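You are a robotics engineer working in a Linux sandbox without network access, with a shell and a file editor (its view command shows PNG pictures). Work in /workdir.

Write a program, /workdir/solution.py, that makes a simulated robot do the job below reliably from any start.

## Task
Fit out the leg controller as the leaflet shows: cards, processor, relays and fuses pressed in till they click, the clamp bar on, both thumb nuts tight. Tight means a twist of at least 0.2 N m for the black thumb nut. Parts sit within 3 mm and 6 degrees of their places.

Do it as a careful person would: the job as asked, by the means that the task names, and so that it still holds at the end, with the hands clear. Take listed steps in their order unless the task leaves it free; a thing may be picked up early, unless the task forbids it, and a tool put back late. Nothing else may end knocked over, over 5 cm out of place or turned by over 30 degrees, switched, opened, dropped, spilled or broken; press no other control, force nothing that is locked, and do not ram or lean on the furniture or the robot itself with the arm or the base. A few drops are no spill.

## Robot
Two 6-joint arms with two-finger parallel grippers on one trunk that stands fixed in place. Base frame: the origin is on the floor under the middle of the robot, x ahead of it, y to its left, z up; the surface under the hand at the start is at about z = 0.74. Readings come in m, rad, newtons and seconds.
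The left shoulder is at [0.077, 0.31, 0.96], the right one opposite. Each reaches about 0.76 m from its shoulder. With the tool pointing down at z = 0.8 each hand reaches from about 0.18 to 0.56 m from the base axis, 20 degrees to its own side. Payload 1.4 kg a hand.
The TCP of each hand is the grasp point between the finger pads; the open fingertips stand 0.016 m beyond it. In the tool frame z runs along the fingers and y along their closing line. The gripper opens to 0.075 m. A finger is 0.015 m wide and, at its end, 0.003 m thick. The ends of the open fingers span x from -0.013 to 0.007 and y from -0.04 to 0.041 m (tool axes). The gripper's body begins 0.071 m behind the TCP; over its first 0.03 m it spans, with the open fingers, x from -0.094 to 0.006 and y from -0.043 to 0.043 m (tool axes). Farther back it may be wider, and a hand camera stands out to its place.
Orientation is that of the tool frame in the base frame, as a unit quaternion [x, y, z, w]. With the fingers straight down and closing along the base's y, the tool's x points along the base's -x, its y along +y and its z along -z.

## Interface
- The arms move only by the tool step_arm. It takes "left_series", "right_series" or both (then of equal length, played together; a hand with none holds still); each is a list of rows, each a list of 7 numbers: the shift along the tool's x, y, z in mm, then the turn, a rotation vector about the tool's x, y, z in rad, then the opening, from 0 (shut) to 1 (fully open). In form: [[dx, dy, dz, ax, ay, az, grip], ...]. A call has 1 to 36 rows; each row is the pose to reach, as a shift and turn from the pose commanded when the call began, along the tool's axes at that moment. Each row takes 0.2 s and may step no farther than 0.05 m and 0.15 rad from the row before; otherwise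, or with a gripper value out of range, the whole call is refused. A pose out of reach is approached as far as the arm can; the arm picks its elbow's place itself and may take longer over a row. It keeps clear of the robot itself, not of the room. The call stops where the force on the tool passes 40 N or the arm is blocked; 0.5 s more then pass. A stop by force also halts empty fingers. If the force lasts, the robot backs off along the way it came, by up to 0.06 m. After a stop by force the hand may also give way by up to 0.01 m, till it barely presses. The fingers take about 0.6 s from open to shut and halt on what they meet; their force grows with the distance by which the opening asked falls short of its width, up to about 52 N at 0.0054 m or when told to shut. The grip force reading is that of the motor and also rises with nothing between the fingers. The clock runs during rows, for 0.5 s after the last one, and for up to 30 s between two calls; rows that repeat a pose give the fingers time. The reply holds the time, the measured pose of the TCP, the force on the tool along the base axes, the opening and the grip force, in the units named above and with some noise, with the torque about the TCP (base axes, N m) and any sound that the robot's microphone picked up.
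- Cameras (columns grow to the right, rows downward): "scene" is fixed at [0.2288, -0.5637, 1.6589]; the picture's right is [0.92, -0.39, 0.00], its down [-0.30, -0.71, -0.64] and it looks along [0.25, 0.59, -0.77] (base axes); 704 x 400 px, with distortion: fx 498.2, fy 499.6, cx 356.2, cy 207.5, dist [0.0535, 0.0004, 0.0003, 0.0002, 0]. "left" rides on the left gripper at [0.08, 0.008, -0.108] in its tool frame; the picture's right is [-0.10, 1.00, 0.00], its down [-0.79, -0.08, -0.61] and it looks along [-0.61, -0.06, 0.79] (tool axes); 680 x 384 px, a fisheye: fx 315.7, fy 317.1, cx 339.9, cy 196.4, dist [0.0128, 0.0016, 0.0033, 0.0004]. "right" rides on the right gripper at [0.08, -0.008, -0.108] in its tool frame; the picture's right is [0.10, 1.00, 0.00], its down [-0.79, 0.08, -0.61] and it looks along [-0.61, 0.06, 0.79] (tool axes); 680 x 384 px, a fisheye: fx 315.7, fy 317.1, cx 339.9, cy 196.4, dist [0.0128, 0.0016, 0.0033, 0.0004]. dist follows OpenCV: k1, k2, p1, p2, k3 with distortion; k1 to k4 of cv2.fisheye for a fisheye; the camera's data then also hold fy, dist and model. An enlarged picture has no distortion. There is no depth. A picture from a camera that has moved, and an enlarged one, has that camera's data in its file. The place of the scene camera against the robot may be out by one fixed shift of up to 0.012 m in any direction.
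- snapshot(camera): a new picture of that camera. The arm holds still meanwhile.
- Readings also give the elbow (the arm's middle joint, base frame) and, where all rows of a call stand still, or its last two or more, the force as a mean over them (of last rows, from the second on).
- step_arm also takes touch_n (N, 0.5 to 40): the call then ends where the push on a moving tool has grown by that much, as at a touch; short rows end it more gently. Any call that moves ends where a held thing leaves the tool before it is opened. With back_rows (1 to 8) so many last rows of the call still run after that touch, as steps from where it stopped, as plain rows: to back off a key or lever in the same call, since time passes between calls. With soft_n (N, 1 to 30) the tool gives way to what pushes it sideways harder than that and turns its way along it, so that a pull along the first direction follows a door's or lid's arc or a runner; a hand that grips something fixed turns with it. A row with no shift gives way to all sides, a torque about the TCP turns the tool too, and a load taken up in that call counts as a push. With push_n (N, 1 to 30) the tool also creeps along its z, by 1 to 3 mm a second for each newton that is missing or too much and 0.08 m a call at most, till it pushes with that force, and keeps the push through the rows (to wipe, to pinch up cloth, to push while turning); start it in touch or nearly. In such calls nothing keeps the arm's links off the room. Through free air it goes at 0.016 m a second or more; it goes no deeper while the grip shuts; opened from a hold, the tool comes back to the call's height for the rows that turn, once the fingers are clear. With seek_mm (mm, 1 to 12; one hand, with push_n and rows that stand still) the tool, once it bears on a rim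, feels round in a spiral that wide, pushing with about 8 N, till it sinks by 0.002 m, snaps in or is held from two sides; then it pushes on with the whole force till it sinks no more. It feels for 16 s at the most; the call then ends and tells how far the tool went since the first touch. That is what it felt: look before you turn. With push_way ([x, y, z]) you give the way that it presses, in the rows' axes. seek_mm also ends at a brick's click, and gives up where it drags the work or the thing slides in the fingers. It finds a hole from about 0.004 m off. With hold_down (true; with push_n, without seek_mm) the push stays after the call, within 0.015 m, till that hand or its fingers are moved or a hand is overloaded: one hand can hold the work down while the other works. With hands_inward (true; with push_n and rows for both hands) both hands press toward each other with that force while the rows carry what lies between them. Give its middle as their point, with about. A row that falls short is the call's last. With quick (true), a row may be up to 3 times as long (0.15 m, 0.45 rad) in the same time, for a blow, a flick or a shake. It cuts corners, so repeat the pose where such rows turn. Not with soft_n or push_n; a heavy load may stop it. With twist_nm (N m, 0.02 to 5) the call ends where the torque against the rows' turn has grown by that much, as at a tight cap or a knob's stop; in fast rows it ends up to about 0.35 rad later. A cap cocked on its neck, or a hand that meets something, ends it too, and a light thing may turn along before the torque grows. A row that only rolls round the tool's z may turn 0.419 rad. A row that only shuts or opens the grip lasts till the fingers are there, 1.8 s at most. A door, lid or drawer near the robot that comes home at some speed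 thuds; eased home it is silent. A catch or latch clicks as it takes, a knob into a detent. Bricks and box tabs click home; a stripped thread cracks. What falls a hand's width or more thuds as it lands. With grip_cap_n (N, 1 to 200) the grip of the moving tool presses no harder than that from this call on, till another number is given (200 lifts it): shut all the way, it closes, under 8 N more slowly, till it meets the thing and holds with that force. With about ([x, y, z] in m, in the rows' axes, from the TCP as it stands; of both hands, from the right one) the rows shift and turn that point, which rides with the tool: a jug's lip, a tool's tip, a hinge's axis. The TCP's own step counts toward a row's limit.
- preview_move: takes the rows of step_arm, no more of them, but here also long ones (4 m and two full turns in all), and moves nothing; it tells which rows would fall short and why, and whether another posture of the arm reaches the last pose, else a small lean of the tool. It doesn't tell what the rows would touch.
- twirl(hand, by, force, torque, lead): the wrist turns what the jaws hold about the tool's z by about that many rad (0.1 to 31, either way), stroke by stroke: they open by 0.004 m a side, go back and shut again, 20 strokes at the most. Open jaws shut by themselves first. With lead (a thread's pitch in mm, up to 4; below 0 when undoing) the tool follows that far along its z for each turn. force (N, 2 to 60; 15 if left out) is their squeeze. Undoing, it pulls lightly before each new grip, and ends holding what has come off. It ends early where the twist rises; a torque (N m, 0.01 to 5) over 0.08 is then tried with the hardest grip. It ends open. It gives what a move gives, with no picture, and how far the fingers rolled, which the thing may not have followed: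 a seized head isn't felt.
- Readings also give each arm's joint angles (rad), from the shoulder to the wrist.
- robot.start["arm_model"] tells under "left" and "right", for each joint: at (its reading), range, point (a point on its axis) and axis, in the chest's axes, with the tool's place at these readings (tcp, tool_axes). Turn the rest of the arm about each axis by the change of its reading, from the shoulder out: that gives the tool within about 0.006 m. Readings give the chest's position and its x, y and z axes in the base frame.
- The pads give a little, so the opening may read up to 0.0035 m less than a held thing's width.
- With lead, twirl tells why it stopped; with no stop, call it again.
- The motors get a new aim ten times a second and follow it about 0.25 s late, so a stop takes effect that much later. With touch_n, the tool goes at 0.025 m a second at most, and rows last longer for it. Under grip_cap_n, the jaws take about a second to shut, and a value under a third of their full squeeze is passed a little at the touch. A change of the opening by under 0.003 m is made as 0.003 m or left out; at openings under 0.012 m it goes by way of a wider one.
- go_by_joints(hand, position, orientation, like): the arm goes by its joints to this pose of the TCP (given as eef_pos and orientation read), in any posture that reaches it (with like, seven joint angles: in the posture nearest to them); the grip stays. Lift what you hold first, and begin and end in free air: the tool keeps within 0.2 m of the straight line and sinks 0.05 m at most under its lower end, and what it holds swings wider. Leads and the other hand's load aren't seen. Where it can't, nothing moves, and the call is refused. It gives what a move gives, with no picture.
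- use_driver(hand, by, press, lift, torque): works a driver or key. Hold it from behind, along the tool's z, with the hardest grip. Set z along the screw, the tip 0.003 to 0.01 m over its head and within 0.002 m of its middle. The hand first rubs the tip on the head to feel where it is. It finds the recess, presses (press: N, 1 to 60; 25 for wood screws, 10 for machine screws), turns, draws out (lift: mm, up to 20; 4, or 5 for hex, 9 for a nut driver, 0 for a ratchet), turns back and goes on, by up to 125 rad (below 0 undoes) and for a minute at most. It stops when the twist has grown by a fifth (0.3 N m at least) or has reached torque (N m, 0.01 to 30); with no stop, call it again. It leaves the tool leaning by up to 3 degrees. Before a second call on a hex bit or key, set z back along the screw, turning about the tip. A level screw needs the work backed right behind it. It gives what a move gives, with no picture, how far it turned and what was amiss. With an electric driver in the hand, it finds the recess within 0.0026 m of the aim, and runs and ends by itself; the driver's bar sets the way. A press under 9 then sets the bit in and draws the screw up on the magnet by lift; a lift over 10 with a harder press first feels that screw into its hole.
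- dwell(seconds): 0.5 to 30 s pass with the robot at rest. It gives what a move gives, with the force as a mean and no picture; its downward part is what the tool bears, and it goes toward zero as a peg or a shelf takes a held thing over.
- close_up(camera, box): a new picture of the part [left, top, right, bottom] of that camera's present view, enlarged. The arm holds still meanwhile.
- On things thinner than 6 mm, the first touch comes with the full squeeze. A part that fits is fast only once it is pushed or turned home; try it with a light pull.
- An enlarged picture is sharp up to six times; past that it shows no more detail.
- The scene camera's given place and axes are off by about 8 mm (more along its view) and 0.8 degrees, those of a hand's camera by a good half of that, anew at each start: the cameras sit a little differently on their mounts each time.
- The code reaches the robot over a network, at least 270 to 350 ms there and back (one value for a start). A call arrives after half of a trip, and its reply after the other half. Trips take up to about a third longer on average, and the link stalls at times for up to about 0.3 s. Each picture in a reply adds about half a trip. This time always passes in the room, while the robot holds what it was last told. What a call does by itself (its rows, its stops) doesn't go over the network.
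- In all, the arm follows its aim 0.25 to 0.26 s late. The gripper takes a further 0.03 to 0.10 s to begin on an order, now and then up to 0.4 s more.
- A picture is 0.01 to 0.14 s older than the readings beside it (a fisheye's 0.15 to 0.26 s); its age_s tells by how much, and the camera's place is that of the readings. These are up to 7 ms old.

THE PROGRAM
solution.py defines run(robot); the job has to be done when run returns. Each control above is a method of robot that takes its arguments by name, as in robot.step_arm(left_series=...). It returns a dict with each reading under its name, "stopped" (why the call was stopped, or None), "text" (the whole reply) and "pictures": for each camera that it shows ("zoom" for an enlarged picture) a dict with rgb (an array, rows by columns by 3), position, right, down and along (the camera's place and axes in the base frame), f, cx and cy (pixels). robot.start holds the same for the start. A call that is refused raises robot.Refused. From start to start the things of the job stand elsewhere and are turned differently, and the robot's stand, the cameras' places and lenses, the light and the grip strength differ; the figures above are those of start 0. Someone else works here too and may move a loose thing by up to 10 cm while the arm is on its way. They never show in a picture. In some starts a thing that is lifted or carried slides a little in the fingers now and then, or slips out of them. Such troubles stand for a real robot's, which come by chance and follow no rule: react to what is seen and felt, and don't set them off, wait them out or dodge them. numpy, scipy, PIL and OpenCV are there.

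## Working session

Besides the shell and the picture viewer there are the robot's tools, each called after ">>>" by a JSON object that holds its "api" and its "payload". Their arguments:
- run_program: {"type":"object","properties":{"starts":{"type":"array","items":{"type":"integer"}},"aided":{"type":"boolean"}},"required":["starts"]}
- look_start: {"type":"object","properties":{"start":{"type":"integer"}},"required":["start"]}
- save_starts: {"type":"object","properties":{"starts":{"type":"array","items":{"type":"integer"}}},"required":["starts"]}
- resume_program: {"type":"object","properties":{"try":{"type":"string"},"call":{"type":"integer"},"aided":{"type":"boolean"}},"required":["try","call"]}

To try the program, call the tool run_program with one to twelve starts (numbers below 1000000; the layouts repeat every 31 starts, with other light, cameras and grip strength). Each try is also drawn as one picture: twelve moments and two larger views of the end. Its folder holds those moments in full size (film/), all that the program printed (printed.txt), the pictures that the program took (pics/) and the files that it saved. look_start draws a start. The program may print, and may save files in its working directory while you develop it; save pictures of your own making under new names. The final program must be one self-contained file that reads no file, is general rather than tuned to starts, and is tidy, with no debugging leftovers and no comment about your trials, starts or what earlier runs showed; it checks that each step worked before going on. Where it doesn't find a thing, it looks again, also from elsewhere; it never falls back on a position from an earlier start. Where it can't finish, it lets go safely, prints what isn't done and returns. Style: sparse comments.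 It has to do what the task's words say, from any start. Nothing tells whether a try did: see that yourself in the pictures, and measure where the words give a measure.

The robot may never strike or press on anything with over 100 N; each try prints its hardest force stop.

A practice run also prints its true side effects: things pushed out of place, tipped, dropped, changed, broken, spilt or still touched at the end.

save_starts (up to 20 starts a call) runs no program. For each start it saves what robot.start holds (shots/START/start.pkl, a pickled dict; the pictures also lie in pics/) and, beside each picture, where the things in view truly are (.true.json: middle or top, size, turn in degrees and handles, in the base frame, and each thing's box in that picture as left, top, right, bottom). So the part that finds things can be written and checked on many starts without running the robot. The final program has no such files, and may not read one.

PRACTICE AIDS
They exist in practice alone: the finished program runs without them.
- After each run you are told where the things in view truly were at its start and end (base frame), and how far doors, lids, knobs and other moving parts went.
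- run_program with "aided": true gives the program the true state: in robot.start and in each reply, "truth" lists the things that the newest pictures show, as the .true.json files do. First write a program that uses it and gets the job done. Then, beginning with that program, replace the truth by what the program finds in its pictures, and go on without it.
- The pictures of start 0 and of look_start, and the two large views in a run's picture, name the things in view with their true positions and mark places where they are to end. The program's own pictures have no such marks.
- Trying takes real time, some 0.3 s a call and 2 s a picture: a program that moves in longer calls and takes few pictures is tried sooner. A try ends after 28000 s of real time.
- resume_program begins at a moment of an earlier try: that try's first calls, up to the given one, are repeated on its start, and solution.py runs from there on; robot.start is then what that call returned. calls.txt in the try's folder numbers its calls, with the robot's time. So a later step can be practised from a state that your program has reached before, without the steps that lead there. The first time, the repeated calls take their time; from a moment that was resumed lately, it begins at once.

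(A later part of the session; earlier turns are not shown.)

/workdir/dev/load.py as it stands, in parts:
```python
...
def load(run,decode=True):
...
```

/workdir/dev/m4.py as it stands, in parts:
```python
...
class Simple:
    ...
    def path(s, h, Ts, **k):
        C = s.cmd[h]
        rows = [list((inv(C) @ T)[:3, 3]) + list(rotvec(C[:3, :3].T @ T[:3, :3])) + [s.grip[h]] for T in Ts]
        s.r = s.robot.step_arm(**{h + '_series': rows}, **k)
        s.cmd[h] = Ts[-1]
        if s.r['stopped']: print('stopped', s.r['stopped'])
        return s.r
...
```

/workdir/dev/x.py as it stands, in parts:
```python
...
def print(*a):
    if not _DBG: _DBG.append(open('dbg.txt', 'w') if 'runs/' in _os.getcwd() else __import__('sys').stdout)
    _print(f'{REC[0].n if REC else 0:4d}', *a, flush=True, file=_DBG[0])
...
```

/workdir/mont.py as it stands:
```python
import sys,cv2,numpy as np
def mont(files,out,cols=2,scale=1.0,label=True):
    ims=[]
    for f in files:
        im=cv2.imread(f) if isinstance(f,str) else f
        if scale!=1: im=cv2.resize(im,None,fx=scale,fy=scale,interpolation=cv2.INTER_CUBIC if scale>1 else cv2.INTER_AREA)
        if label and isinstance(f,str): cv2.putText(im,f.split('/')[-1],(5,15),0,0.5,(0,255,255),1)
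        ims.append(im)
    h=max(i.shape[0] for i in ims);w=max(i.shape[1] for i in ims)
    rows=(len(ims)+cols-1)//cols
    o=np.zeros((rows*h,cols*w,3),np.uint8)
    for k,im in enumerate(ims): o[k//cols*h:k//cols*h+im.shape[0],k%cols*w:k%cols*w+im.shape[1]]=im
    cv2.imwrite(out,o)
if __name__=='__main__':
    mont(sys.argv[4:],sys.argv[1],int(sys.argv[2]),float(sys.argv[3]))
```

```bash
cd /workdir; grep -v -e holder -e cand -e ' sight ' -e ' way ' -e anchored runs/031_start9/dbg.txt | cut -c1-170 | head -190 | tail -175
```

```text
  71     inspect motor card 0.62 0.29 [490.7 355.1 759.1]r[-0.1  0.7 -89.2] 0 [-1.9  1.3 -0.9]
  71   plan motor card 1.7 ('left', '[3.9 -5.5 46.1]r[-110.4 110.4  29.6]', np.float64(10.2), '[485.6 350.8 805.2]r[-0.9 150.5  0.8]')
  82     shut 8.7 10.2
  85     hold 0.57 [-1.  0.6 0.4]r[-0.2 1.6 0.3] 8.7 0.9
  85   bring left 0.6 0.6 False
  87     hold 0.54 [0.1 -0. -0.1]r[-0.2 -0.1 0. ] 8.7 0.1
  87     offset [-1.6 -1.3 31.9]r[0.5 0.8 -0.5]
  90     hold 0.5 [0.2 -0.1 0.1]r[0. -0.2 0.1] 8.7 0.1
  90     offset [1.2 -0.8 17.1]r[0.1 0.3 -0.4]
  92     landed [0.2 -0.2 10.4]r[-0.2 -0.1 -0. ] [0. 0.]
  94       ! stopped in row 2 (left hand): the force on the tool changed by as much as was asked; the commanded pose now lies on the row's line, as far along as the tool 
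  95     hold 0.48 [0.3 -0.3 0. ]r[-0.2 -0.5 0.1] 8.7 0.2
  95     offset [-0.3 1.2 4.2]r[-1.3 -0.4 -0.3]
  96     press 12 [-2.  0.1 1.1]r[-0.2 -0.2 0.1] [-0.47  0.42 12.71] 0.22
  97       ! None snap
  97     press 15 [-1.6 -1.7 -3.1]r[-0.6 0.2 0.1] [-2.93  1.4  14.11] 0.26
 102   seated 0.56 [0.1 0.6 -0.4]r[-0. -0.1 -0. ]
 102 time 145 26
 107     inspect motor card 0.59 0.3 [492.9 298.6 759.5]r[0.3  0.5 -89.3] 0 [ 1.4 -0.1  1. ]
 107   plan motor card 1.7 ('left', '[3.9 -5.5 46.1]r[-110.4 110.4  29.6]', np.float64(10.2), '[487.5 294.2 805.5]r[-0.7 150.2  0.9]')
 118     shut 8.7 10.2
 121     hold 0.51 [-0.  0.3 -0.1]r[-0.4 -0.  0.1] 8.7 0.2
 121   bring left 0.6 0.6 False
 123     hold 0.66 [-0.1 0.1 -0. ]r[0.1 0.2 -0. ] 8.7 0.1
 123     offset [-1. -0. 36.6]r[0.3 0.1 -0.2]
 128     hold 0.55 [-0.2 0.  0. ]r[0.1 0.3 -0. ] 8.7 0.1
 128     offset [-1.8 -1.7 12.4]r[-0.1 0.3 -0.1]
 131     landed [1.  1. 10.4]r[0.2 -0.3 0.2] [0. 0.]
 133       ! stopped in row 2 (left hand): the force on the tool changed by as much as was asked; the commanded pose now lies on the row's line, as far along as the tool 
 134     hold 0.5 [-0.5 -0.1 0. ]r[-0.3 0.8 0.1] 8.7 0.2
 134     offset [0.7 1.1 3. ]r[-0.2 -0.3 -0.1]
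 135     press 12 [0. -0.6 0.9]r[-0.1 -0.4 -0.1] [ 1.88 -1.14 12.31] 0.21
 136       ! None snap
 136     press 15 [-0.7 -1.7 -3.2]r[-0.6 -0.1 0. ] [-2.48  1.8  14.06] 0.26
 141   seated 0.61 [0.1 0.1 0. ]r[0.2 0.1 -0. ]
 141 time 197 30
 146     inspect motor card 0.65 0.24 [494.2 242.4 760. ]r[0.3  0.3 -89.3] 0 [0.8 0.  0.7]
 146   plan motor card 2.1 ('left', '[3.9 -26.4 28.3]r[-110.4 110.4  29.6]', np.float64(10.2), '[467.8 238. 788.2]r[-0.8 150.  0.7]')
 157     shut 8.7 10.2
 160     hold 0.42 [-0.1 -0.1 -0.3]r[-0.4 -0.2 0.5] 8.7 0.3
 160   bring left 2.7 2.7 False
 162     hold 0.54 [-0. -0.2 -0.4]r[-1.4 0.2 0. ] 8.7 0.3
 162     offset [-1.2 0.1 38.7]r[0.5 0.2 -0.2]
 166     hold 0.38 [-0.1 -0.4 -0.1]r[-0.9 0.2 0.1] 8.7 0.2
 166     offset [0.1 0.7 16.2]r[0.1 0.2 0. ]
 170     landed [1.1 0.4 9.5]r[-0.1 -0.2 -0.1] [0. 0.]
 172       ! stopped in row 2 (left hand): the force on the tool changed by as much as was asked; the commanded pose now lies on the row's line, as far along as the tool 
 173     hold 0.39 [-0.1 -0.3 -0.9]r[-2.8 0.4 0.2] 8.7 0.7
 173     offset [0.5 1.3 0.1]r[-3.5 2.5 -0.5]
 174       ! None snap
 174     press 12 [0.8 -2.4 -3.3]r[-1. -0.1 -0.6] [ 0.19  0.36 11.57] 0.23
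 179   seated 0.52 [0. 0. 1.]r[2.7 -0.1 -0.2]
 179 time 249 33
 185     inspect processor 0.03 0.81 [526. -207.9 769.8]r[-132.9 -118.1  4.9] 176 [-9.3 -5.1 -0.6]
 185 TROUBLE Lost the processor is not where it was
 199     inspect processor 0.64 0.5 [510.4 -222.9 757.6]r[0.1  0.1 173.1] 180 [1.  6.7 0.3]
 199   plan processor 1.1 ('right', '[6.8 4. 21.9]r[173.9  0. -46.6]', np.float64(26.0), '[503.1 -226.  779.5]r[9. 149.8 -2.6]')
 210     shut 24.9 26.0
 213     hold 0.56 [-0.5 -0.1 0.5]r[0.1 -0.1 0. ] 24.9 0.7
 213   bring right 0.7 0.7 False
 215     hold 0.57 [0.2 0. 0. ]r[0. -0.3 -0.1] 24.9 0.1
 215     offset [1.3 0.2 31.7]r[0.1 -0.7 -0.1]
 219     hold 0.55 [0.1 0. -0. ]r[-0. -0.1 -0. ] 24.9 0.1
 219     offset [-0.6 -0.5 12.6]r[-0.2 -0.2 0.1]
 221     landed [-0.6 0.2 10.2]r[0.2 0.3 0.2] [0. 0.]
 223       ! stopped in row 2 (right hand): the force on the tool changed by as much as was asked; the commanded pose now lies on the row's line, as far along as the tool
 224     hold 0.53 [0.1 0.1 0. ]r[0. -0.1 -0. ] 24.9 0.1
 224     offset [-0.4 0.1 4.6]r[-1.1 -0.2 -0.6]
 225     press 12 [1.7 -0.1 1.7]r[-0.3 -0.3 -0.6] [-0.1  -0.47 12.55] 0.18
 226     press 15 [2.2 -0.4 0.4]r[-0.2 -0.4 -0.5] [-0.08 -0.3  15.6 ] 0.23
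 227       ! None snap
 227     press 18 [3.6 -1.5 -3.4]r[-0.3 -0.8 -0.4] [-1.55 -0.38 16.71] 0.27
 232   seated 0.56 [-0.4 -0. -0.1]r[-0.  0.1 -0.4]
 232 time 314 41
 237     inspect relay 0.67 0.62 [500.7 -312.5 761.7]r[7.4 89.8 -8. ] 0 [-0.1  0.1 -1.6]
 237   plan relay 4.4 ('right', '[-9.4 0. -6.8]r[0. 60. 0.]', np.float64(28.0), '[494. -311.3 771.1]r[12.7 149.6 -4. ]')
 246     shut 27.0 28.0
 249     hold 0.35 [-0.3 0.1 -0.8]r[0. -0.6 -0.1] 27.0 0.1
 249   bring right inf 3.8 ('[0.  4.3 26. ]r[110.4 110.4 -29.6]', '[389.9 86.7 855. ]r[-43.5 37.3 54.6]')
 251     hold 0.12 [-0.2 0. -0.6]r[0. 0.1 0.1] 27.0 0.1
 261     shut 21.0 22.0
 266     hold 0.65 [-0.1 0.3 -1. ]r[-0.7 0.  0. ] 21.0 1.0
 266   bring left 0.5 0.5 False
 268     hold 0.63 [-0.1 0.5 0.1]r[-0.2 0.2 -0.1] 21.0 0.2
 268     offset [4. -0.6 33.8]r[0.1 -0. -0.3]
 271     hold 0.62 [-0.  0.6 0.2]r[0.7 0.1 0.2] 21.0 0.1
 271     offset [0.4 0.9 19.5]r[-0. -0.5 0.1]
 273     landed [-1.1 0.5 12.2]r[0.1 -0.2 0.2] [0. 0.]
 275       ! stopped in row 2 (left hand): the force on the tool changed by as much as was asked; the commanded pose now lies on the row's line, as far along as the tool 
 276     hold 0.42 [0. 0.1 0.1]r[-0.2 -0.2 -0.1] 21.0 0.0
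 276     offset [-0.1 -0.8 1.5]r[0.2 -0.4 -0.3]
 277       ! None snap
 277     press 12 [0.2 1.1 -1.9]r[0.2 -0.1 -0.3] [ 0.38 -0.53 11.05] 0.19
 282   seated 0.56 [-0.1 -0.6 0.1]r[-1.1 -0.  0. ]
 282 time 384 47
 288     inspect relay 0.7 0.55 [564. -365.6 755.9]r[88.6 71.3 -70.6] 2 [-0.4 -1.7 -0.2]
 288   plan relay 4.1 ('right', '[-10.  0.  9.5]r[127.3  0. 127.3]', np.float64(28.0), '[561.6 -376.8 763.6]r[-106.5 132.  11.9]')
 298     shut 27.0 28.0
 301     hold 0.8 [-1.5 -0.2 1. ]r[-0.3 0.6 0.1] 27.0 0.2
 301   bring right inf 4.2 ('[0. -4.3 26. ]r[-110.4 110.4  29.6]', '[374.4 -93.5 855.1]r[-60.2  5.9 117.4]')
 303     hold 0.85 [-0.1 0.  0.1]r[-0.1 -0. -0.1] 27.0 0.0
 315     shut 21.0 22.0
 320     hold 0.67 [0.3 -0.1 0.3]r[0. -0.4 0.1] 21.0 0.3
 320   bring left 0.6 0.6 False
 322     hold 0.64 [-0.1 -0.1 -0.1]r[0.1 0.2 0. ] 21.0 0.1
 322     offset [4.4 -3.1 37.1]r[0. -0.3 -1.2]
 325     hold 0.63 [0. -0.1 0. ]r[0.1 -0. -0.1] 21.0 0.0
 325     offset [-0.6 1.1 20. ]r[-0.1 0.2 0.1]
 328     landed [-0.8 0.4 11.8]r[0.1 -0.1 0.2] [0. 0.]
 330       ! stopped in row 2 (left hand): the force on the tool changed by as much as was asked; the commanded pose now lies on the row's line, as far along as the tool 
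 331     hold 0.45 [-0.1 0.1 0.1]r[0.7 0.2 0.2] 21.0 0.1
 331     offset [1.9 7.8 11.9]r[8.3 -2.7 1.1]
 335     hold 0.61 [-0.1 -0.3 0.2]r[-0.  0.4 0.1] 21.0 0.1
 335     offset [1.6 -1.6 21.8]r[0.2 -0.2 -0. ]
 338     landed [0.1 0. 11.2]r[-0.1 -0.1 0.1] [-0.11 -0.7 ]
 340       ! stopped in row 1 (left hand): the force on the tool changed by as much as was asked; the commanded pose now lies on the row's line, as far along as the tool 
 341     hold 0.47 [0. -0.2 0.1]r[-0.1 0.1 -0.2] 21.0 0.1
 341     offset [0.4 0.9 1.8]r[0.4 0.9 -0. ]
 342       ! None snap
 342     press 12 [1.8 -2.4 -1.8]r[-0.5 0.4 -0.1] [-1.92  2.05 11.37] 0.18
 347   seated 0.61 [0.1 0.4 0.8]r[0. 1. 0.4]
 347 time 485 51
 353     inspect red fuse 0.59 0.41 [467.7 -235.5 758.3]r[-111.2  25.6 111.9] 0 [-0.6 -0.7 -0.6]
 353   plan red fuse 10.5 ('right', '[-11.  0.  5.1]r[69.3 69.3 69.3]', np.float64(31.8), '[463.1 -233.4 769.3]r[-93.3 153.1  2. ]')
 364     shut 31.5 31.8
 367     hold 0.76 [-0.  0.2 0. ]r[-0.1 -0.1 0.1] 31.5 0.2
 367   bring right inf 4.9 ('[6. 0. 20.]r[0. 180.  0.]', '[360.8 39.7 855. ]r[-24.1 40.8 69.8]')
 369     hold 0.74 [-0.6 0.4 0. ]r[-0.2 0.1 -0. ] 31.5 0.1
 379     shut 28.2 28.8
 384     hold 0.84 [-0.8 -0.  0. ]r[-0.  0.3 -0.1] 28.2 0.6
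 384   bring left 1.1 1.1 False
 386     hold 0.56 [-0.5 0.1 0.8]r[0.2 0. -0.1] 28.2 0.0
 386     offset [-0.7 -3.1 35.4]r[-0.4 -0.1 0.3]
 389     hold 0.67 [-0.5 0.1 0.9]r[0.2 0.2 0. ] 28.2 0.0
 389     offset [-0.3 -2. 20.6]r[-0.2 -0.1 -0. ]
 393     landed [0.  0.2 12.3]r[0.1 0.1 -0.3] [0. 0.]
 394       ! stopped in row 2 (left hand): it sank and bears again, or is held from two sides; the commanded pose is now the measured one snap
 395     hold 0.79 [-0.5 -0.  0.8]r[0. 0.3 0. ] 28.2 0.1
 395     offset [-0.3 0.1 1.4]r[0.8 1.3 0.1]
 400   seated 0.72 [-1.3 0.1 3.6]r[1.1 0.4 0.1]
 402   seated 0.77 [0.2 -0.3 4.7]r[1.1 0.2 -0. ]
 404   seated 0.71 [-0.2 -1.  4.4]r[0.9 0.3 -0.1]
 404 time 556 56
 409     inspect orange fuse 0.77 0.75 [478.9 -385.7 748. ]r[-72.8 66.6 72.2] 2 [-0.7 -1.2  0.7]
 409   plan orange fuse 4.2 ('right', '[-10.2  0.  7.5]r[127.3  0. 127.3]', np.float64(28.8), '[478.2 -378.3 758.3]r[122. 132.  0.8]')
 419 TROUBLE Trouble the fingers did not get round the orange fuse
 427     inspect orange fuse 0.73 0.75 [481.9 -385.9 746.2]r[-70.8 65.8 73.7] 2 [ 3.  -0.2 -1.7]
 427   plan orange fuse 4.4 ('right', '[-12.7  0.  6.7]r[90.  0. 155.9]', np.float64(28.8), '[481.5 -379.7 759.1]r[-104.4 -112.6 -29.8]')
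 437 TROUBLE Trouble the fingers did not get round the orange fuse
 445     inspect orange fuse 0.8 0.71 [481.2 -385.9 747.8]r[-71.2 68.  73.8] 2 [-0.6 -0.   1.5]
 445   plan orange fuse 5.1 ('right', '[-10.2  0.  -4.5]r[127.3  0. 127.3]', np.float64(28.8), '[481.9 -390.5 757.9]r[-121.5 -130.7  1.1]')
 456     shut 27.6 28.8
 459     hold 0.87 [-0.5 -0.  0.5]r[0.9 -0.4 -0.2] 27.6 0.2
 459   bring right inf 3.3 ('[0.  5.5 19.3]r[119.3 119.3 -15.7]', '[449.9 -93.3 855. ]r[-69.6 10.1 83.9]')
 461     hold 0.81 [-0.4 0.  0.3]r[0.1 -0.1 0. ] 27.6 0.1
 473     shut 8.1 8.6
 478     hold 0.67 [-0.  3.1 2.4]r[-1.5 -0.1 -0.4] 8.1 0.4
 478   bring left inf inf False
 478 TROUBLE Awkward the orange fuse is held awkwardly
 480 TROUBLE Trouble there is no place to lay the orange fuse
 483     hold 0.63 [-0.1 0.3 0.2]r[0.5 0. -0.1] 8.1 0.1
 483   bring left inf inf False
 483 TROUBLE Awkward the orange fuse is held awkwardly
 485 TROUBLE Trouble there is no place to lay the orange fuse
 488     hold 0.68 [-0.1 0.2 0.2]r[0.4 0.1 -0.1] 8.1 0.1
 488   bring left inf inf False
 488 TROUBLE Awkward the orange fuse is held awkwardly
 490 TROUBLE Trouble there is no place to lay the orange fuse
 493     hold 0.65 [-0.1 0.3 0.3]r[0.5 0. -0.1] 8.1 0.1
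 493   bring left inf inf False
 493 TROUBLE Awkward the orange fuse is held awkwardly
 495 TROUBLE Trouble there is no place to lay the orange fuse
 498     hold 0.65 [-0.1 0.2 0.2]r[0.4 0. -0.1] 8.1 0.1
 498   bring left inf inf False
 498 TROUBLE Awkward the orange fuse is held awkwardly
```

```bash
cd /workdir; export OMP_NUM_THREADS=1 OPENBLAS_NUM_THREADS=1; cat dev/load.py | head -30; python3 - <<'E'
import sys; sys.path.insert(0,'/workdir')
from dev.load import *
L=[e for e in load('031_start9',False) if e[1]!='note']
for n in (392,395,400,402,404):
    for t in L[n][3].get('truth',[]):
        if 'red blade' in t['name']: print(n,t)
print(L[394][3]['text'][:900])
E
python3 -m dev.hv 031_start9:395 031_start9:400 031_start9:402
```

```text
import pickle,cv2,numpy as np,sys
sys.path.insert(0,'/workdir')
from mont import mont
np.set_printoptions(precision=2, suppress=True, linewidth=170)
def load(run,decode=True):
    out=[];f=open(f'/workdir/runs/{run}/log.pk','rb')
    while True:
        try: n,name,k,r=pickle.load(f)
        except Exception: break
        if decode:
          for p in r.get('pictures',{}).values():
            if 'png' in p: p['rgb']=cv2.imdecode(p['png'],1)[...,::-1].copy()
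        out.append((n,name,k,r))
    return out
def rgb(p):
    if 'rgb' not in p: p['rgb']=cv2.imdecode(p['png'],1)[...,::-1].copy()
    return p['rgb']
def lab(im,t):
    im=np.ascontiguousarray(im[...,::-1]).copy(); cv2.putText(im,str(t),(5,18),0,0.6,(0,255,255),2); return im
def partviews(run):
    out=[];nm=None
    for n,name,k,r in load(run,False):
        if name=='note': nm=k
        elif name=='close_up' and nm: out.append((nm,n,r['pictures']['zoom'],r.get('truth')))
    return out
392 {'name': 'red blade fuse', 'centre': [0.481, 0.074, 0.79], 'size': [0.009, 0.029, 0.032], 'yaw': 90.0, 'tilt': 0, 'foot_top_z': [0.774, 0.806]}
395 {'name': 'red blade fuse', 'centre': [0.482, 0.074, 0.78], 'size': [0.009, 0.029, 0.032], 'yaw': 90.0, 'tilt': 2, 'foot_top_z': [0.764, 0.797]}
400 {'name': 'red blade fuse', 'centre': [0.482, 0.074, 0.78], 'size': [0.009, 0.029, 0.032], 'yaw': 90.0, 'tilt': 1, 'foot_top_z': [0.764, 0.797]}
402 {'name': 'red blade fuse', 'centre': [0.482, 0.074, 0.78], 'size': [0.009, 0.029, 0.032], 'yaw': 90.0, 'tilt': 1, 'foot_top_z': [0.764, 0.797]}
404 {'name': 'red blade fuse', 'centre': [0.482, 0.074, 0.78], 'size': [0.009, 0.029, 0.032], 'yaw': 90.0, 'tilt': 1, 'foot_top_z': [0.764, 0.797]}
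clock: 933.9
left_eef_pos: [0.4835, 0.0705, 0.7933]
left_orientation: [0.706, 0.708, -0.005, -0.015]
left_contact_force: [1.3, -0.8, -1.6]
left_mean force: [-1.47, -0.45, 8.48]
left_wrist_torque: [0.02, 0.08, -0.01]
left_finger_gap: 0.0282
left_grasp_force: 58.7
left_joint angles: [0.572, 1.155, 0.0, 0.787, 1.229, 1.567, -0.997]
left_elbow: [0.2798, 0.1578, 1.0659]
right_eef_pos: [0.2744, -0.4463, 0.9747]
right_orientation: [0.0, 1.0, 0.006, -0.001]
right_contact_force: [0.5, 0.0, -0.6]
right_mean force: [0.45, -0.03, -0.23]
right_wrist_torque: [0.01, -0.01, 0.0]
right_finger_gap: 0.0393
right_grasp_force: 0.0
right_joint angles: [-0.52, 0.101, 0.0, 1.74, 1.307, 1.562, -0.52]
right_elbow: [0.1009, -0.3231, 1.2229]
left joints allow a turn about the tool's z of: [1.047, -0.873]
the left tool went since the first touch: [0.0002, -0.0006, -0.0071]
chest position: [0.0, -0.0001, 0.9601]
ches
```

View /workdir/tmp/a.png

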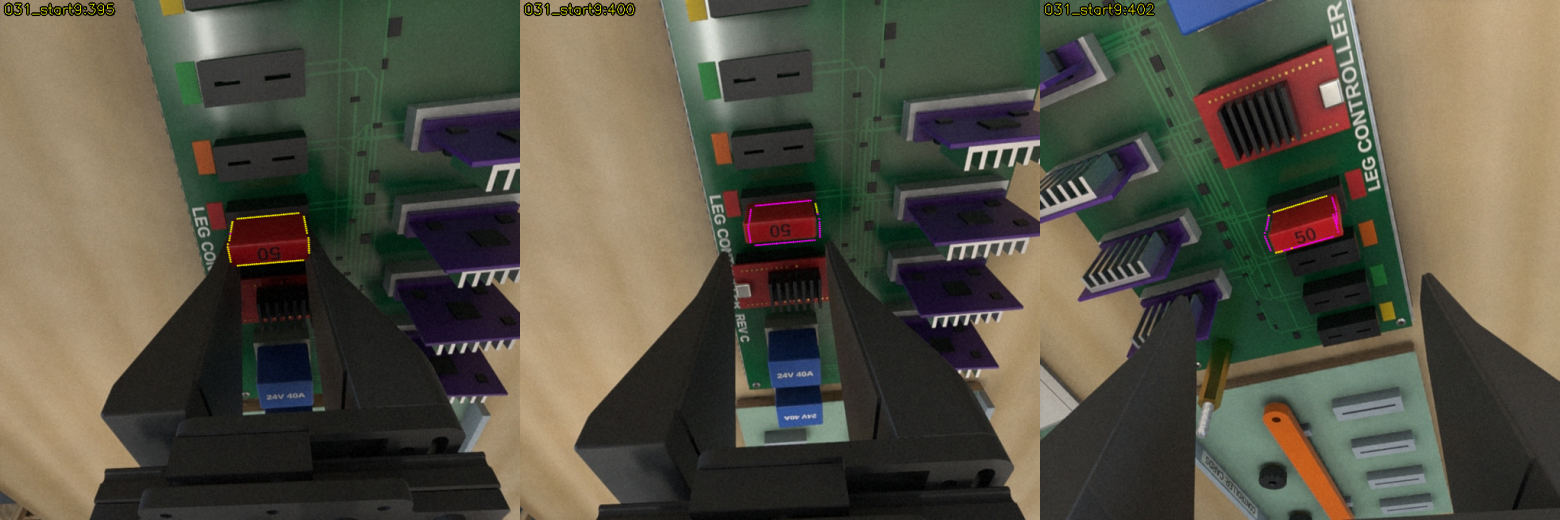

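```bash
cd /workdir; export OMP_NUM_THREADS=1 OPENBLAS_NUM_THREADS=1; cat dev/vis.py | head -64; cat src/30_vision.py
```

```text
from dev.load import *
from sol import *
import sol
def campose(p): return pose(np.column_stack([p['right'],p['down'],p['along']]),np.array(p['position'])*1000)
def ortho(T):
    u,s,v=np.linalg.svd(T[:3,:3]); return pose(u@v,T[:3,3])
def mkview(p,**k):
    rgb(p); return View(p,ortho(campose(p)),**k)
def rpose(r, h):
    return pose(Rotation.from_quat(r[h + '_orientation']).as_matrix(), np.array(r[h + '_eef_pos']) * 1000)
def draw(view,things,others=(),text='',scale=1,crop=None):
    im=np.clip(view.levels[0],0,255).astype(np.uint8)[...,::-1].copy()
    if scale!=1: im=cv2.resize(im,None,fx=scale,fy=scale,interpolation=cv2.INTER_CUBIC)
    for i,(m,T) in enumerate(things):
        o=Outline(view,m,T,list(others)+[t for j,t in enumerate(things) if j!=i],2500)
        if len(o.pts)<1: continue
        o.search(T,0,3); r,s,uv,_=o.match(T,1.2)
        for p,q in zip((uv+.5)*scale-.5,s):
            cv2.circle(im,(int(round(p[0]*16)),int(round(p[1]*16))),10,(0,255,255) if q>.3 else (255,0,255),-1,cv2.LINE_AA,4)
    if crop is not None:
        x0,y0,x1,y1=[int(c*scale) for c in crop]; im=im[max(y0,0):y1,max(x0,0):x1].copy()
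    cv2.putText(im,str(text),(5,18),0,0.6,(0,0,0),4);cv2.putText(im,str(text),(5,18),0,0.6,(0,255,255),1)
    return im
def calibrate(build,P,items,free=None,iters=6,error0=4,prior=None,verbose=True,count=1200,reg=3):
    """items: list of [view,T,others,(args)]; adjusts P and each T"""
    names=[k for k in P if free is None or k in free]; P0=dict(P)
    args=[tuple(i[3]) if len(i)>3 else () for i in items]
    for it in range(iters):
        M={}
        for a in set(args):
            m=build(P,*a); dV=[];dS=[]
            for k in names:
                Q=dict(P);Q[k]+=.01; m2=build(Q,*a); dV.append((m2.verts-m.verts)/.01); dS.append((m2.soft-m.soft)/.01)
            M[a]=m,np.array(dV),np.array(dS)
        n=len(names); N=n+6*len(items)
        reach=max(3,int(error0*0.7**it))
        os=[]
        for it_,a in zip(items,args):
            o=Outline(it_[0],M[a][0],it_[1],it_[2],count); os.append(o)
            if len(o.pts): o.search(it_[1],0,reach)
        x=np.zeros(N)
        for sg in (.6*reach,.4*reach,.25*reach,max(.7,.15*reach)):
            H=np.zeros((N,N));g=np.zeros(N);tot=[]
            for i,(it_,o) in enumerate(zip(items,os)):
                v,T=it_[:2]; m,dV,dS=M[args[i]]
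                if not len(o.pts): continue
                uv,z=o.place(T); push=o.gradient(uv,z); e=m.edges[o.edge]
                dP=dV[:,e[:,0]]*o.t[None,:,None]+dV[:,e[:,1]]*(1-o.t[None,:,None])
                J=np.c_[(dP*(push@T[:3,:3])[None]).sum(2).T+dS[:,m.owner[o.edge]].T*(v.f/z)[:,None],np.cross(apply(T,o.pts)-apply(T,m.centre),push),push]
                idx=np.r_[np.arange(n),n+6*i+np.arange(6)]
                r=o.found-(uv*o.normal).sum(1)[:,None]; rr=r-(J@x[idx])[:,None]
                s=o.score*np.exp(-.5*(rr/sg)**2); b=s.argmax(1); a=np.arange(len(b)); w=s[a,b]*np.maximum(o.weight,.35)
                H[np.ix_(idx,idx)]+=J.T@(J*w[:,None]); g[idx]+=J.T@(w*r[a,b]); tot.append((w.mean(),np.sqrt((w*rr[a,b]**2).sum()/(w.sum()+1e-9))))
            H[np.arange(n),np.arange(n)]+=reg; g[:n]+=reg*np.array([P0[k]-P[k] for k in names])*.1
            H[np.arange(n,N),np.arange(n,N)]+=np.tile([300,300,300,.1,.1,.1],len(items))
            if prior: prior(H,g,n,names)
            x=np.linalg.solve(H,g)
        for k,d in zip(names,x): P[k]+=d
        for i,it_ in enumerate(items):
            d=x[n+6*i:n+6*i+6]; it_[1]=shifted(turned(it_[1],d[:3],apply(it_[1],M[args[i]][0].centre)),d[3:])
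        if verbose and (it%3==0 or it==iters-1): print(it,np.mean(tot,0),np.abs(x[:n]).max())
    sd=np.sqrt(np.diag(np.linalg.inv(H)))[:n]
    if verbose: print(', '.join(f'{k}={P[k]:.2f}'+('?' if s>.15 else '') for k,s in zip(names,sd)))
    return P
# ---------------------------------------------------------------- pictures and pose fitting

def step(x, a, b):
    return np.clip((x - a) / (b - a), 0, 1)


def colour_table():
    """How well each of 32^3 white-balanced colours suits each material."""
    g = np.arange(32, dtype=np.float32) * 8 + 4
    rgb = np.stack(np.meshgrid(g, g, g, indexing='ij'), -1).reshape(1, -1, 3)
    h, s, v = cv2.cvtColor(rgb, cv2.COLOR_RGB2HSV)[0].T

    def hue(lo, hi, fade=8):
        return step(np.abs((h - (lo + hi) / 2 + 180) % 360 - 180), (hi - lo) / 2 + fade, (hi - lo) / 2)

    lit = step(v, 14, 30)
    dull = np.maximum(step(s, 0.5, 0.35), step(v, 45, 25))
    fits = dict(
        purple=hue(247, 305) * step(s, 0.18, 0.3) * lit,
        red=hue(340, 367, 6) * step(s, 0.35, 0.5) * lit,
        orange=hue(15, 30, 5) * step(s + 0.2 * step(h, 28, 21), 0.58, 0.72) * lit,
        yellow=hue(42, 60, 5) * step(s, 0.55, 0.7) * step(v, 40, 70),
        green=hue(105, 142) * step(s, 0.4, 0.55) * step(v, 25, 45),
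        blue=hue(210, 234) * step(s, 0.38, 0.52) * lit,
        gold=hue(28, 60) * step(s, 0.3, 0.5) * lit,
        metal=step(s, 0.6, 0.4),
        black=step(v, 115, 75) * dull,
        white=step(s, 0.35, 0.2) * step(v, 50, 100),
        cream=step(s, 0.4, 0.25) * step(v, 50, 100),
        pcb=hue(115, 170, 12) * step(s, 0.15, 0.35),
        mat=hue(95, 180, 20) * step(s, 0.05, 0.12) * step(s, 0.55, 0.4),
        grey=np.maximum(hue(185, 250, 20), step(s, 0.15, 0.05)) * step(s, 0.5, 0.36) * step(v, 30, 60),
        slot=step(v, 170, 100),
        brass=hue(25, 110, 15) * step(s, 0.3, 0.5),
        finger=step(v, 130, 90) * dull,
        dark=step(v, 120, 80) * dull)
    return np.array([fits[m] for m in MATERIALS] + [np.ones_like(v)], np.float32)


COLOURS = colour_table()
GLOSSY = np.isin(MATERIALS + [''], ['purple', 'red', 'orange', 'yellow', 'green', 'blue'])
DISTINCT = GLOSSY | np.isin(MATERIALS + [''], ['black', 'pcb', 'mat', 'finger'])


def colour_index(rgb):
    q = np.clip(rgb, 0, 255).astype(np.int32) >> 3
    return q[..., 0] << 10 | q[..., 1] << 5 | q[..., 2]


class View:
    """An undistorted picture with its camera's pose T; `screens` are things that ride with it."""

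    def __init__(self, picture, T, gain=(1, 1, 1), screens=()):
        self.rgb = picture['rgb']
        self.balance(gain)
        self.f, self.c = picture['f'], np.array([picture['cx'], picture['cy']])
        self.size = np.array(picture['rgb'].shape[1::-1])
        self.T, self.screens = T, list(screens)

    def balance(self, gain):
        self.gain, self.levels, self.masks = np.float32(gain), [self.rgb], {}

    def level(self, k):
        while len(self.levels) <= k:
            self.levels.append(cv2.pyrDown(self.levels[-1]))
        return self.levels[k]

    def project(self, pts):
        v = (pts - self.T[:3, 3]) @ self.T[:3, :3]
        depth = np.maximum(v[..., 2], 1.0)
        return v[..., :2] / depth[..., None] * self.f + self.c, depth

    def rays(self, uv):
        xy = (uv - self.c) / self.f
        return xy @ self.T[:3, :2].T + self.T[:3, 2]

    def inside(self, uv, margin=0):
        return ((uv >= margin) & (uv <= self.size - 1 - margin)).all(-1)

    def sample(self, uv, k=0):
        m = (uv / 2 ** k).astype(np.float32)
        return cv2.remap(self.level(k), m[..., 0], m[..., 1], cv2.INTER_LINEAR,
                         borderMode=cv2.BORDER_REPLICATE) * self.gain

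    def mask(self, material, uv, k=0):
        """How well the picture suits a material at these places; dark also means darker than the surroundings."""
        rgb = self.sample(uv, k)
        fits = COLOURS[MAT[material]][colour_index(rgb)]
        if material == 'dark':
            if material not in self.masks:
                width = int(32 * self.f / 8 / max(self.T[2, 3] - TABLE, 130)) | 1
                disc = cv2.getStructuringElement(cv2.MORPH_ELLIPSE, (width + 2, width + 2))
                self.masks[material] = cv2.morphologyEx(self.level(3).max(2), cv2.MORPH_CLOSE, disc, borderValue=255)
            m = np.float32(uv / 8)
            around_it = cv2.remap(self.masks[material], m[..., 0], m[..., 1], cv2.INTER_LINEAR,
                                  borderMode=cv2.BORDER_REPLICATE)
            fits = fits * step((rgb / self.gain).max(-1) / (around_it + 1.0), 0.78, 0.6)
        return fits

    def level_for(self, point, size):
        return int(np.clip(math.log2(max(size * self.f / norm(point - self.T[:3, 3]), 1)), 0, 3))

    def cast(self, things, uv):
        near = [(m, self.T @ T) for m, T in self.screens]
        return cast_all(list(things) + near, self.T[:3, 3], self.rays(uv))

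    def glancing(self, model, T, uv, depth, solid):
        return model.glancing(apply(inv(T), self.T[:3, 3]), self.rays(uv) @ T[:3, :3], depth, solid)


class Outline:
    """Points on the visible edges of a posed model, with the material on either side."""

    def __init__(self, view, model, T, others=(), count=300, side=1.2):
        self.view = view
        facing = model.normals @ ((view.T[:3, 3] - T[:3, 3]) @ T[:3, :3]) > model.cores
        e = model.edges
        fa, fb = facing[e[:, 2]], facing[e[:, 3]]
        uv, depth = view.project(apply(T, model.verts))
        a, b = uv[e[:, 0]], uv[e[:, 1]]
        length = np.linalg.norm(b - a, axis=1)
        shown = ((fa != fb) | (fa & fb & model.sharp)) & (length > 0.5) & (model.weight[model.owner] > 0)
        shown &= (np.minimum(depth[e[:, 0]], depth[e[:, 1]]) > 15)
        shown &= (np.maximum(a, b) > 0).all(1) & (np.minimum(a, b) < view.size).all(1)
        ends = np.cumsum(np.where(shown, np.minimum(length, view.size.max()), 0))
        at = np.arange(0.5, ends[-1], max(3.0, ends[-1] / (2 * count)))
        k = np.searchsorted(ends, at)
        t = 0.04 + 0.92 * (ends[k] - at) / np.minimum(length[k], view.size.max())
        pts = model.verts[e[k, 0]] * t[:, None] + model.verts[e[k, 1]] * (1 - t[:, None])
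        p, z = view.project(apply(T, pts))
        keep = view.inside(p, 4)
        k, t, pts, p, z = k[keep], t[keep], pts[keep], p[keep], z[keep]
        own = model.owner[k]
        normal = ((b - a) / (length[:, None] + 1e-9))[k, ::-1] * [1, -1]
        middle = view.project(apply(T, (model.low + model.high) / 2))[0]
        normal *= np.where(((p - middle[own]) * normal).sum(1) < 0, -1, 1)[:, None]
        rim = model.soft[own] * view.f / z
        p = p + normal * rim[:, None]
        n = len(p)
        beside = np.vstack([p - side * normal, p + (side + 0.45 * rim[:, None]) * normal])
        d, material, thing, solid = view.cast([(model, T)] + list(others), beside)
        slack = 0.5 + 2 * model.soft[own] + 4 * side * z / view.f
        crease = (fa & fb)[k]
        keep = (thing[:n] == 0) & (solid[:n] == own) & (d[n:] > z - slack)
        keep &= ~crease | ((thing[n:] == 0) & (solid[n:] == own))
        same = material[:n] == material[n:]
        keep &= ~(same & ~crease & (d[n:] < z + slack))
        self.edge, self.t, self.pts, self.normal, self.rim = k[keep], t[keep], pts[keep], normal[keep], rim[keep]
        self.inner, self.outer = material[:n][keep], material[n:][keep]
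        sheen = 0.6 * view.glancing(model, T, beside, d, np.where((thing == 0) & GLOSSY[material], solid, -1))
        self.sheen = sheen.reshape(2, n, 1)[:, keep]
        self.weight = (model.weight[own] * np.where(same, 0.35, 1.0))[keep]

    def place(self, T):
        uv, depth = self.view.project(apply(T, self.pts))
        return uv + self.normal * self.rim[:, None], depth

    def search(self, T, k, reach):
        """Find the strongest fitting edges across each point, at pyramid level k."""
        uv = self.place(T)[0]
        s = np.arange(-reach - 3, reach + 4) * 2.0 ** k
        line = uv[:, None] + self.normal[:, None] * s[None, :, None]
        across = self.normal[:, None, ::-1] * [1, -1] * 2.0 ** k
        c = sum(self.view.sample(line + across * a, k) for a in (-1.2, 0, 1.2)) / 3
        index = colour_index(c)
        inner = COLOURS[self.inner[:, None], index]
        outer = np.where(((self.outer == NOTHING) & DISTINCT[self.inner])[:, None], 1 - 0.9 * inner,
                         COLOURS[self.outer[:, None], index])
        inner, outer = np.maximum([inner, outer], self.sheen)
        d = c[:, 2:] - c[:, :-2]
        grey = d.mean(2, keepdims=True)
        g = np.sqrt(grey[..., 0] ** 2 + 2 * ((d - grey) ** 2).mean(2))
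        dark = (self.outer == MAT['slot']) * 1.0 - (self.inner == MAT['slot'])
        mid, before, after = g[:, 2:-2], g[:, 1:-3], g[:, 3:-1]
        contrast = mid / (4 + 0.06 * c[:, 3:-3].mean(2))
        score = contrast ** 2 / (1 + contrast ** 2) * (mid >= before) * (mid > after)
        score *= dark[:, None] * grey[:, 2:-2, 0] <= 0
        score *= 0.03 + 0.97 * np.maximum(inner[:, 1:-5], inner[:, :-6] * 0.7)
        score *= 0.25 + 0.75 * np.maximum(outer[:, 5:-1], outer[:, 6:] * 0.7)
        shift = s[3:-3] + 2.0 ** k * 0.5 * (after - before) / np.maximum(2 * mid - before - after, 1e-6)
        top = np.argsort(-score * (1 + 0.02 * np.log1p(contrast)), axis=1)[:, :3]
        rows = np.arange(len(uv))[:, None]
        self.score = score[rows, top]
        self.found = (uv * self.normal).sum(1)[:, None] + np.where(self.score > 0, shift[rows, top], 0)

    def match(self, T, sigma):
        """Each point's distance (px) to its likeliest edge, and how well that edge supports it."""
        uv, depth = self.place(T)
        r = self.found - (uv * self.normal).sum(1)[:, None]
        support = self.score * np.exp(-0.5 * (r / sigma) ** 2)
        best = support.argmax(1)
        rows = np.arange(len(r))
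        return r[rows, best], support[rows, best], uv, depth

    def gradient(self, uv, depth):
        """Pixels along each normal per mm that the point moves."""
        view = self.view
        g = np.c_[self.normal, -((uv - view.c) / view.f * self.normal).sum(1)]
        return g @ view.T[:3, :3].T * (view.f / depth)[:, None]


class Fit:
    """A fitted pose; `info` is the information on a turn about `centre` and a shift."""

    def __init__(self, T, centre, views, quality=0.0, seen=0.0, info=np.zeros((6, 6))):
        self.T, self.centre, self.views, self.quality, self.seen, self.info = T, centre, views, quality, seen, info


def stiffness(turn, shift):
    return np.diag(1 / np.r_[np.broadcast_to(turn, 3) * DEG, np.broadcast_to(shift, 3)] ** 2)


def fit_pose(model, T, views, others=(), error=3.0, held=stiffness(15, 15), count=250, finest=0, play=0.001):
    """Align a model with the edges in the views, from a pose that is off by up to `error` mm.

    The information matrix `held` draws it to that first pose. Each view may itself be off by about `play` mm.
    """
    start, views = T, [copy.copy(v) for v in views]
    scales = [v.f / v.project(apply(T, model.centre))[1] for v in views]
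    strayed = np.zeros(2 * len(views))
    prior = np.eye(6 + len(strayed)) / play ** 2
    prior[:6, :6] = held
    while True:
        last = error * max(scales) <= 4.5 * 2 ** finest
        outlines = []
        for i, (view, s) in enumerate(zip(views, scales)):
            k = int(np.clip(round(math.log2(max(error * s, 1) / 5)), finest, 4))
            o = Outline(view, model, T, others, count if last else count * 2 // 3, 1.2 * 2 ** (0.7 * k))
            if len(o.pts) >= 4:
                reach = int(np.clip(error * s / 2 ** k + 1, 3, 16))
                o.search(T, k, reach)
                outlines.append((o, k, reach, np.r_[:6, 6 + 2 * i, 7 + 2 * i]))
        if not outlines:
            return Fit(T, apply(T, model.centre), views)
        for width in (0.6, 0.45, 0.3, 0.2, 0.2):
            centre = apply(T, model.centre)
            H, g = np.zeros(prior.shape), np.zeros(len(prior))
            for o, k, reach, i in outlines:
                r, support, uv, depth = o.match(T, max(0.8, width * reach) * 2 ** k)
                push = o.gradient(uv, depth)
                J = np.c_[np.cross(apply(T, o.pts) - centre, push), push, -push @ o.view.T[:3, :2]]
                w = support * o.weight * min(1.0, 60 / len(r)) / (0.5 * 2 ** k) ** 2
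                H[np.ix_(i, i)] += J.T @ (J * w[:, None])
                g[i] += J.T @ (r * w)
            away = np.r_[rotvec(start[:3, :3] @ T[:3, :3].T), apply(start, model.centre) - centre, -strayed]
            d = np.linalg.solve(H + prior, g + prior @ away)
            T = shifted(turned(T, d[:3], centre), d[3:6])
            strayed += d[6:]
            for view, shift in zip(views, d[6:].reshape(-1, 2)):
                view.T = shifted(view.T, view.T[:3, :2] @ shift)
        if last:
            break
        error *= 0.5
    good = sum((o.match(T, 1.2 * 2 ** k)[1] * o.weight).sum() for o, k, _, _ in outlines)
    seen = sum(o.weight.sum() for o, _, _, _ in outlines)
    info = H[:6, :6] - H[:6, 6:] @ np.linalg.solve((H + prior)[6:, 6:], H[6:, :6])
    return Fit(T, apply(T, model.centre), views, good / seen, seen, info)


def best_fit(model, starts, views, others=(), error=3.0, count=250, **options):
    """Try each starting pose coarsely, then finish the most promising ones."""
    rough = [fit_pose(model, T, views, others, error, count=count // 2, finest=1, **options) for T in starts]
    rough.sort(key=lambda fit: -fit.quality)
    kept = []
    for fit in rough:
        if len(kept) < 3 and fit.quality > 0.75 * rough[0].quality and all(
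                norm(fit.centre - k.centre) > 1 or angle(fit.T[:3, :3], k.T[:3, :3]) > 2 * DEG for k in kept):
            kept.append(fit)
    fine = [fit_pose(model, fit.T, fit.views, others, 1 + error / 8, count=count, **options)
            for fit in kept or rough[:1]]
    return max(fine, key=lambda fit: fit.quality)


def around(T, view, step):
    """The pose T and its neighbours a step to each side, as the view has them."""
    steps = [np.zeros(3)] + [s * step * view.T[:3, k] for k in range(3) for s in (-1, 1)]
    return [shifted(T, d) for d in steps]
```

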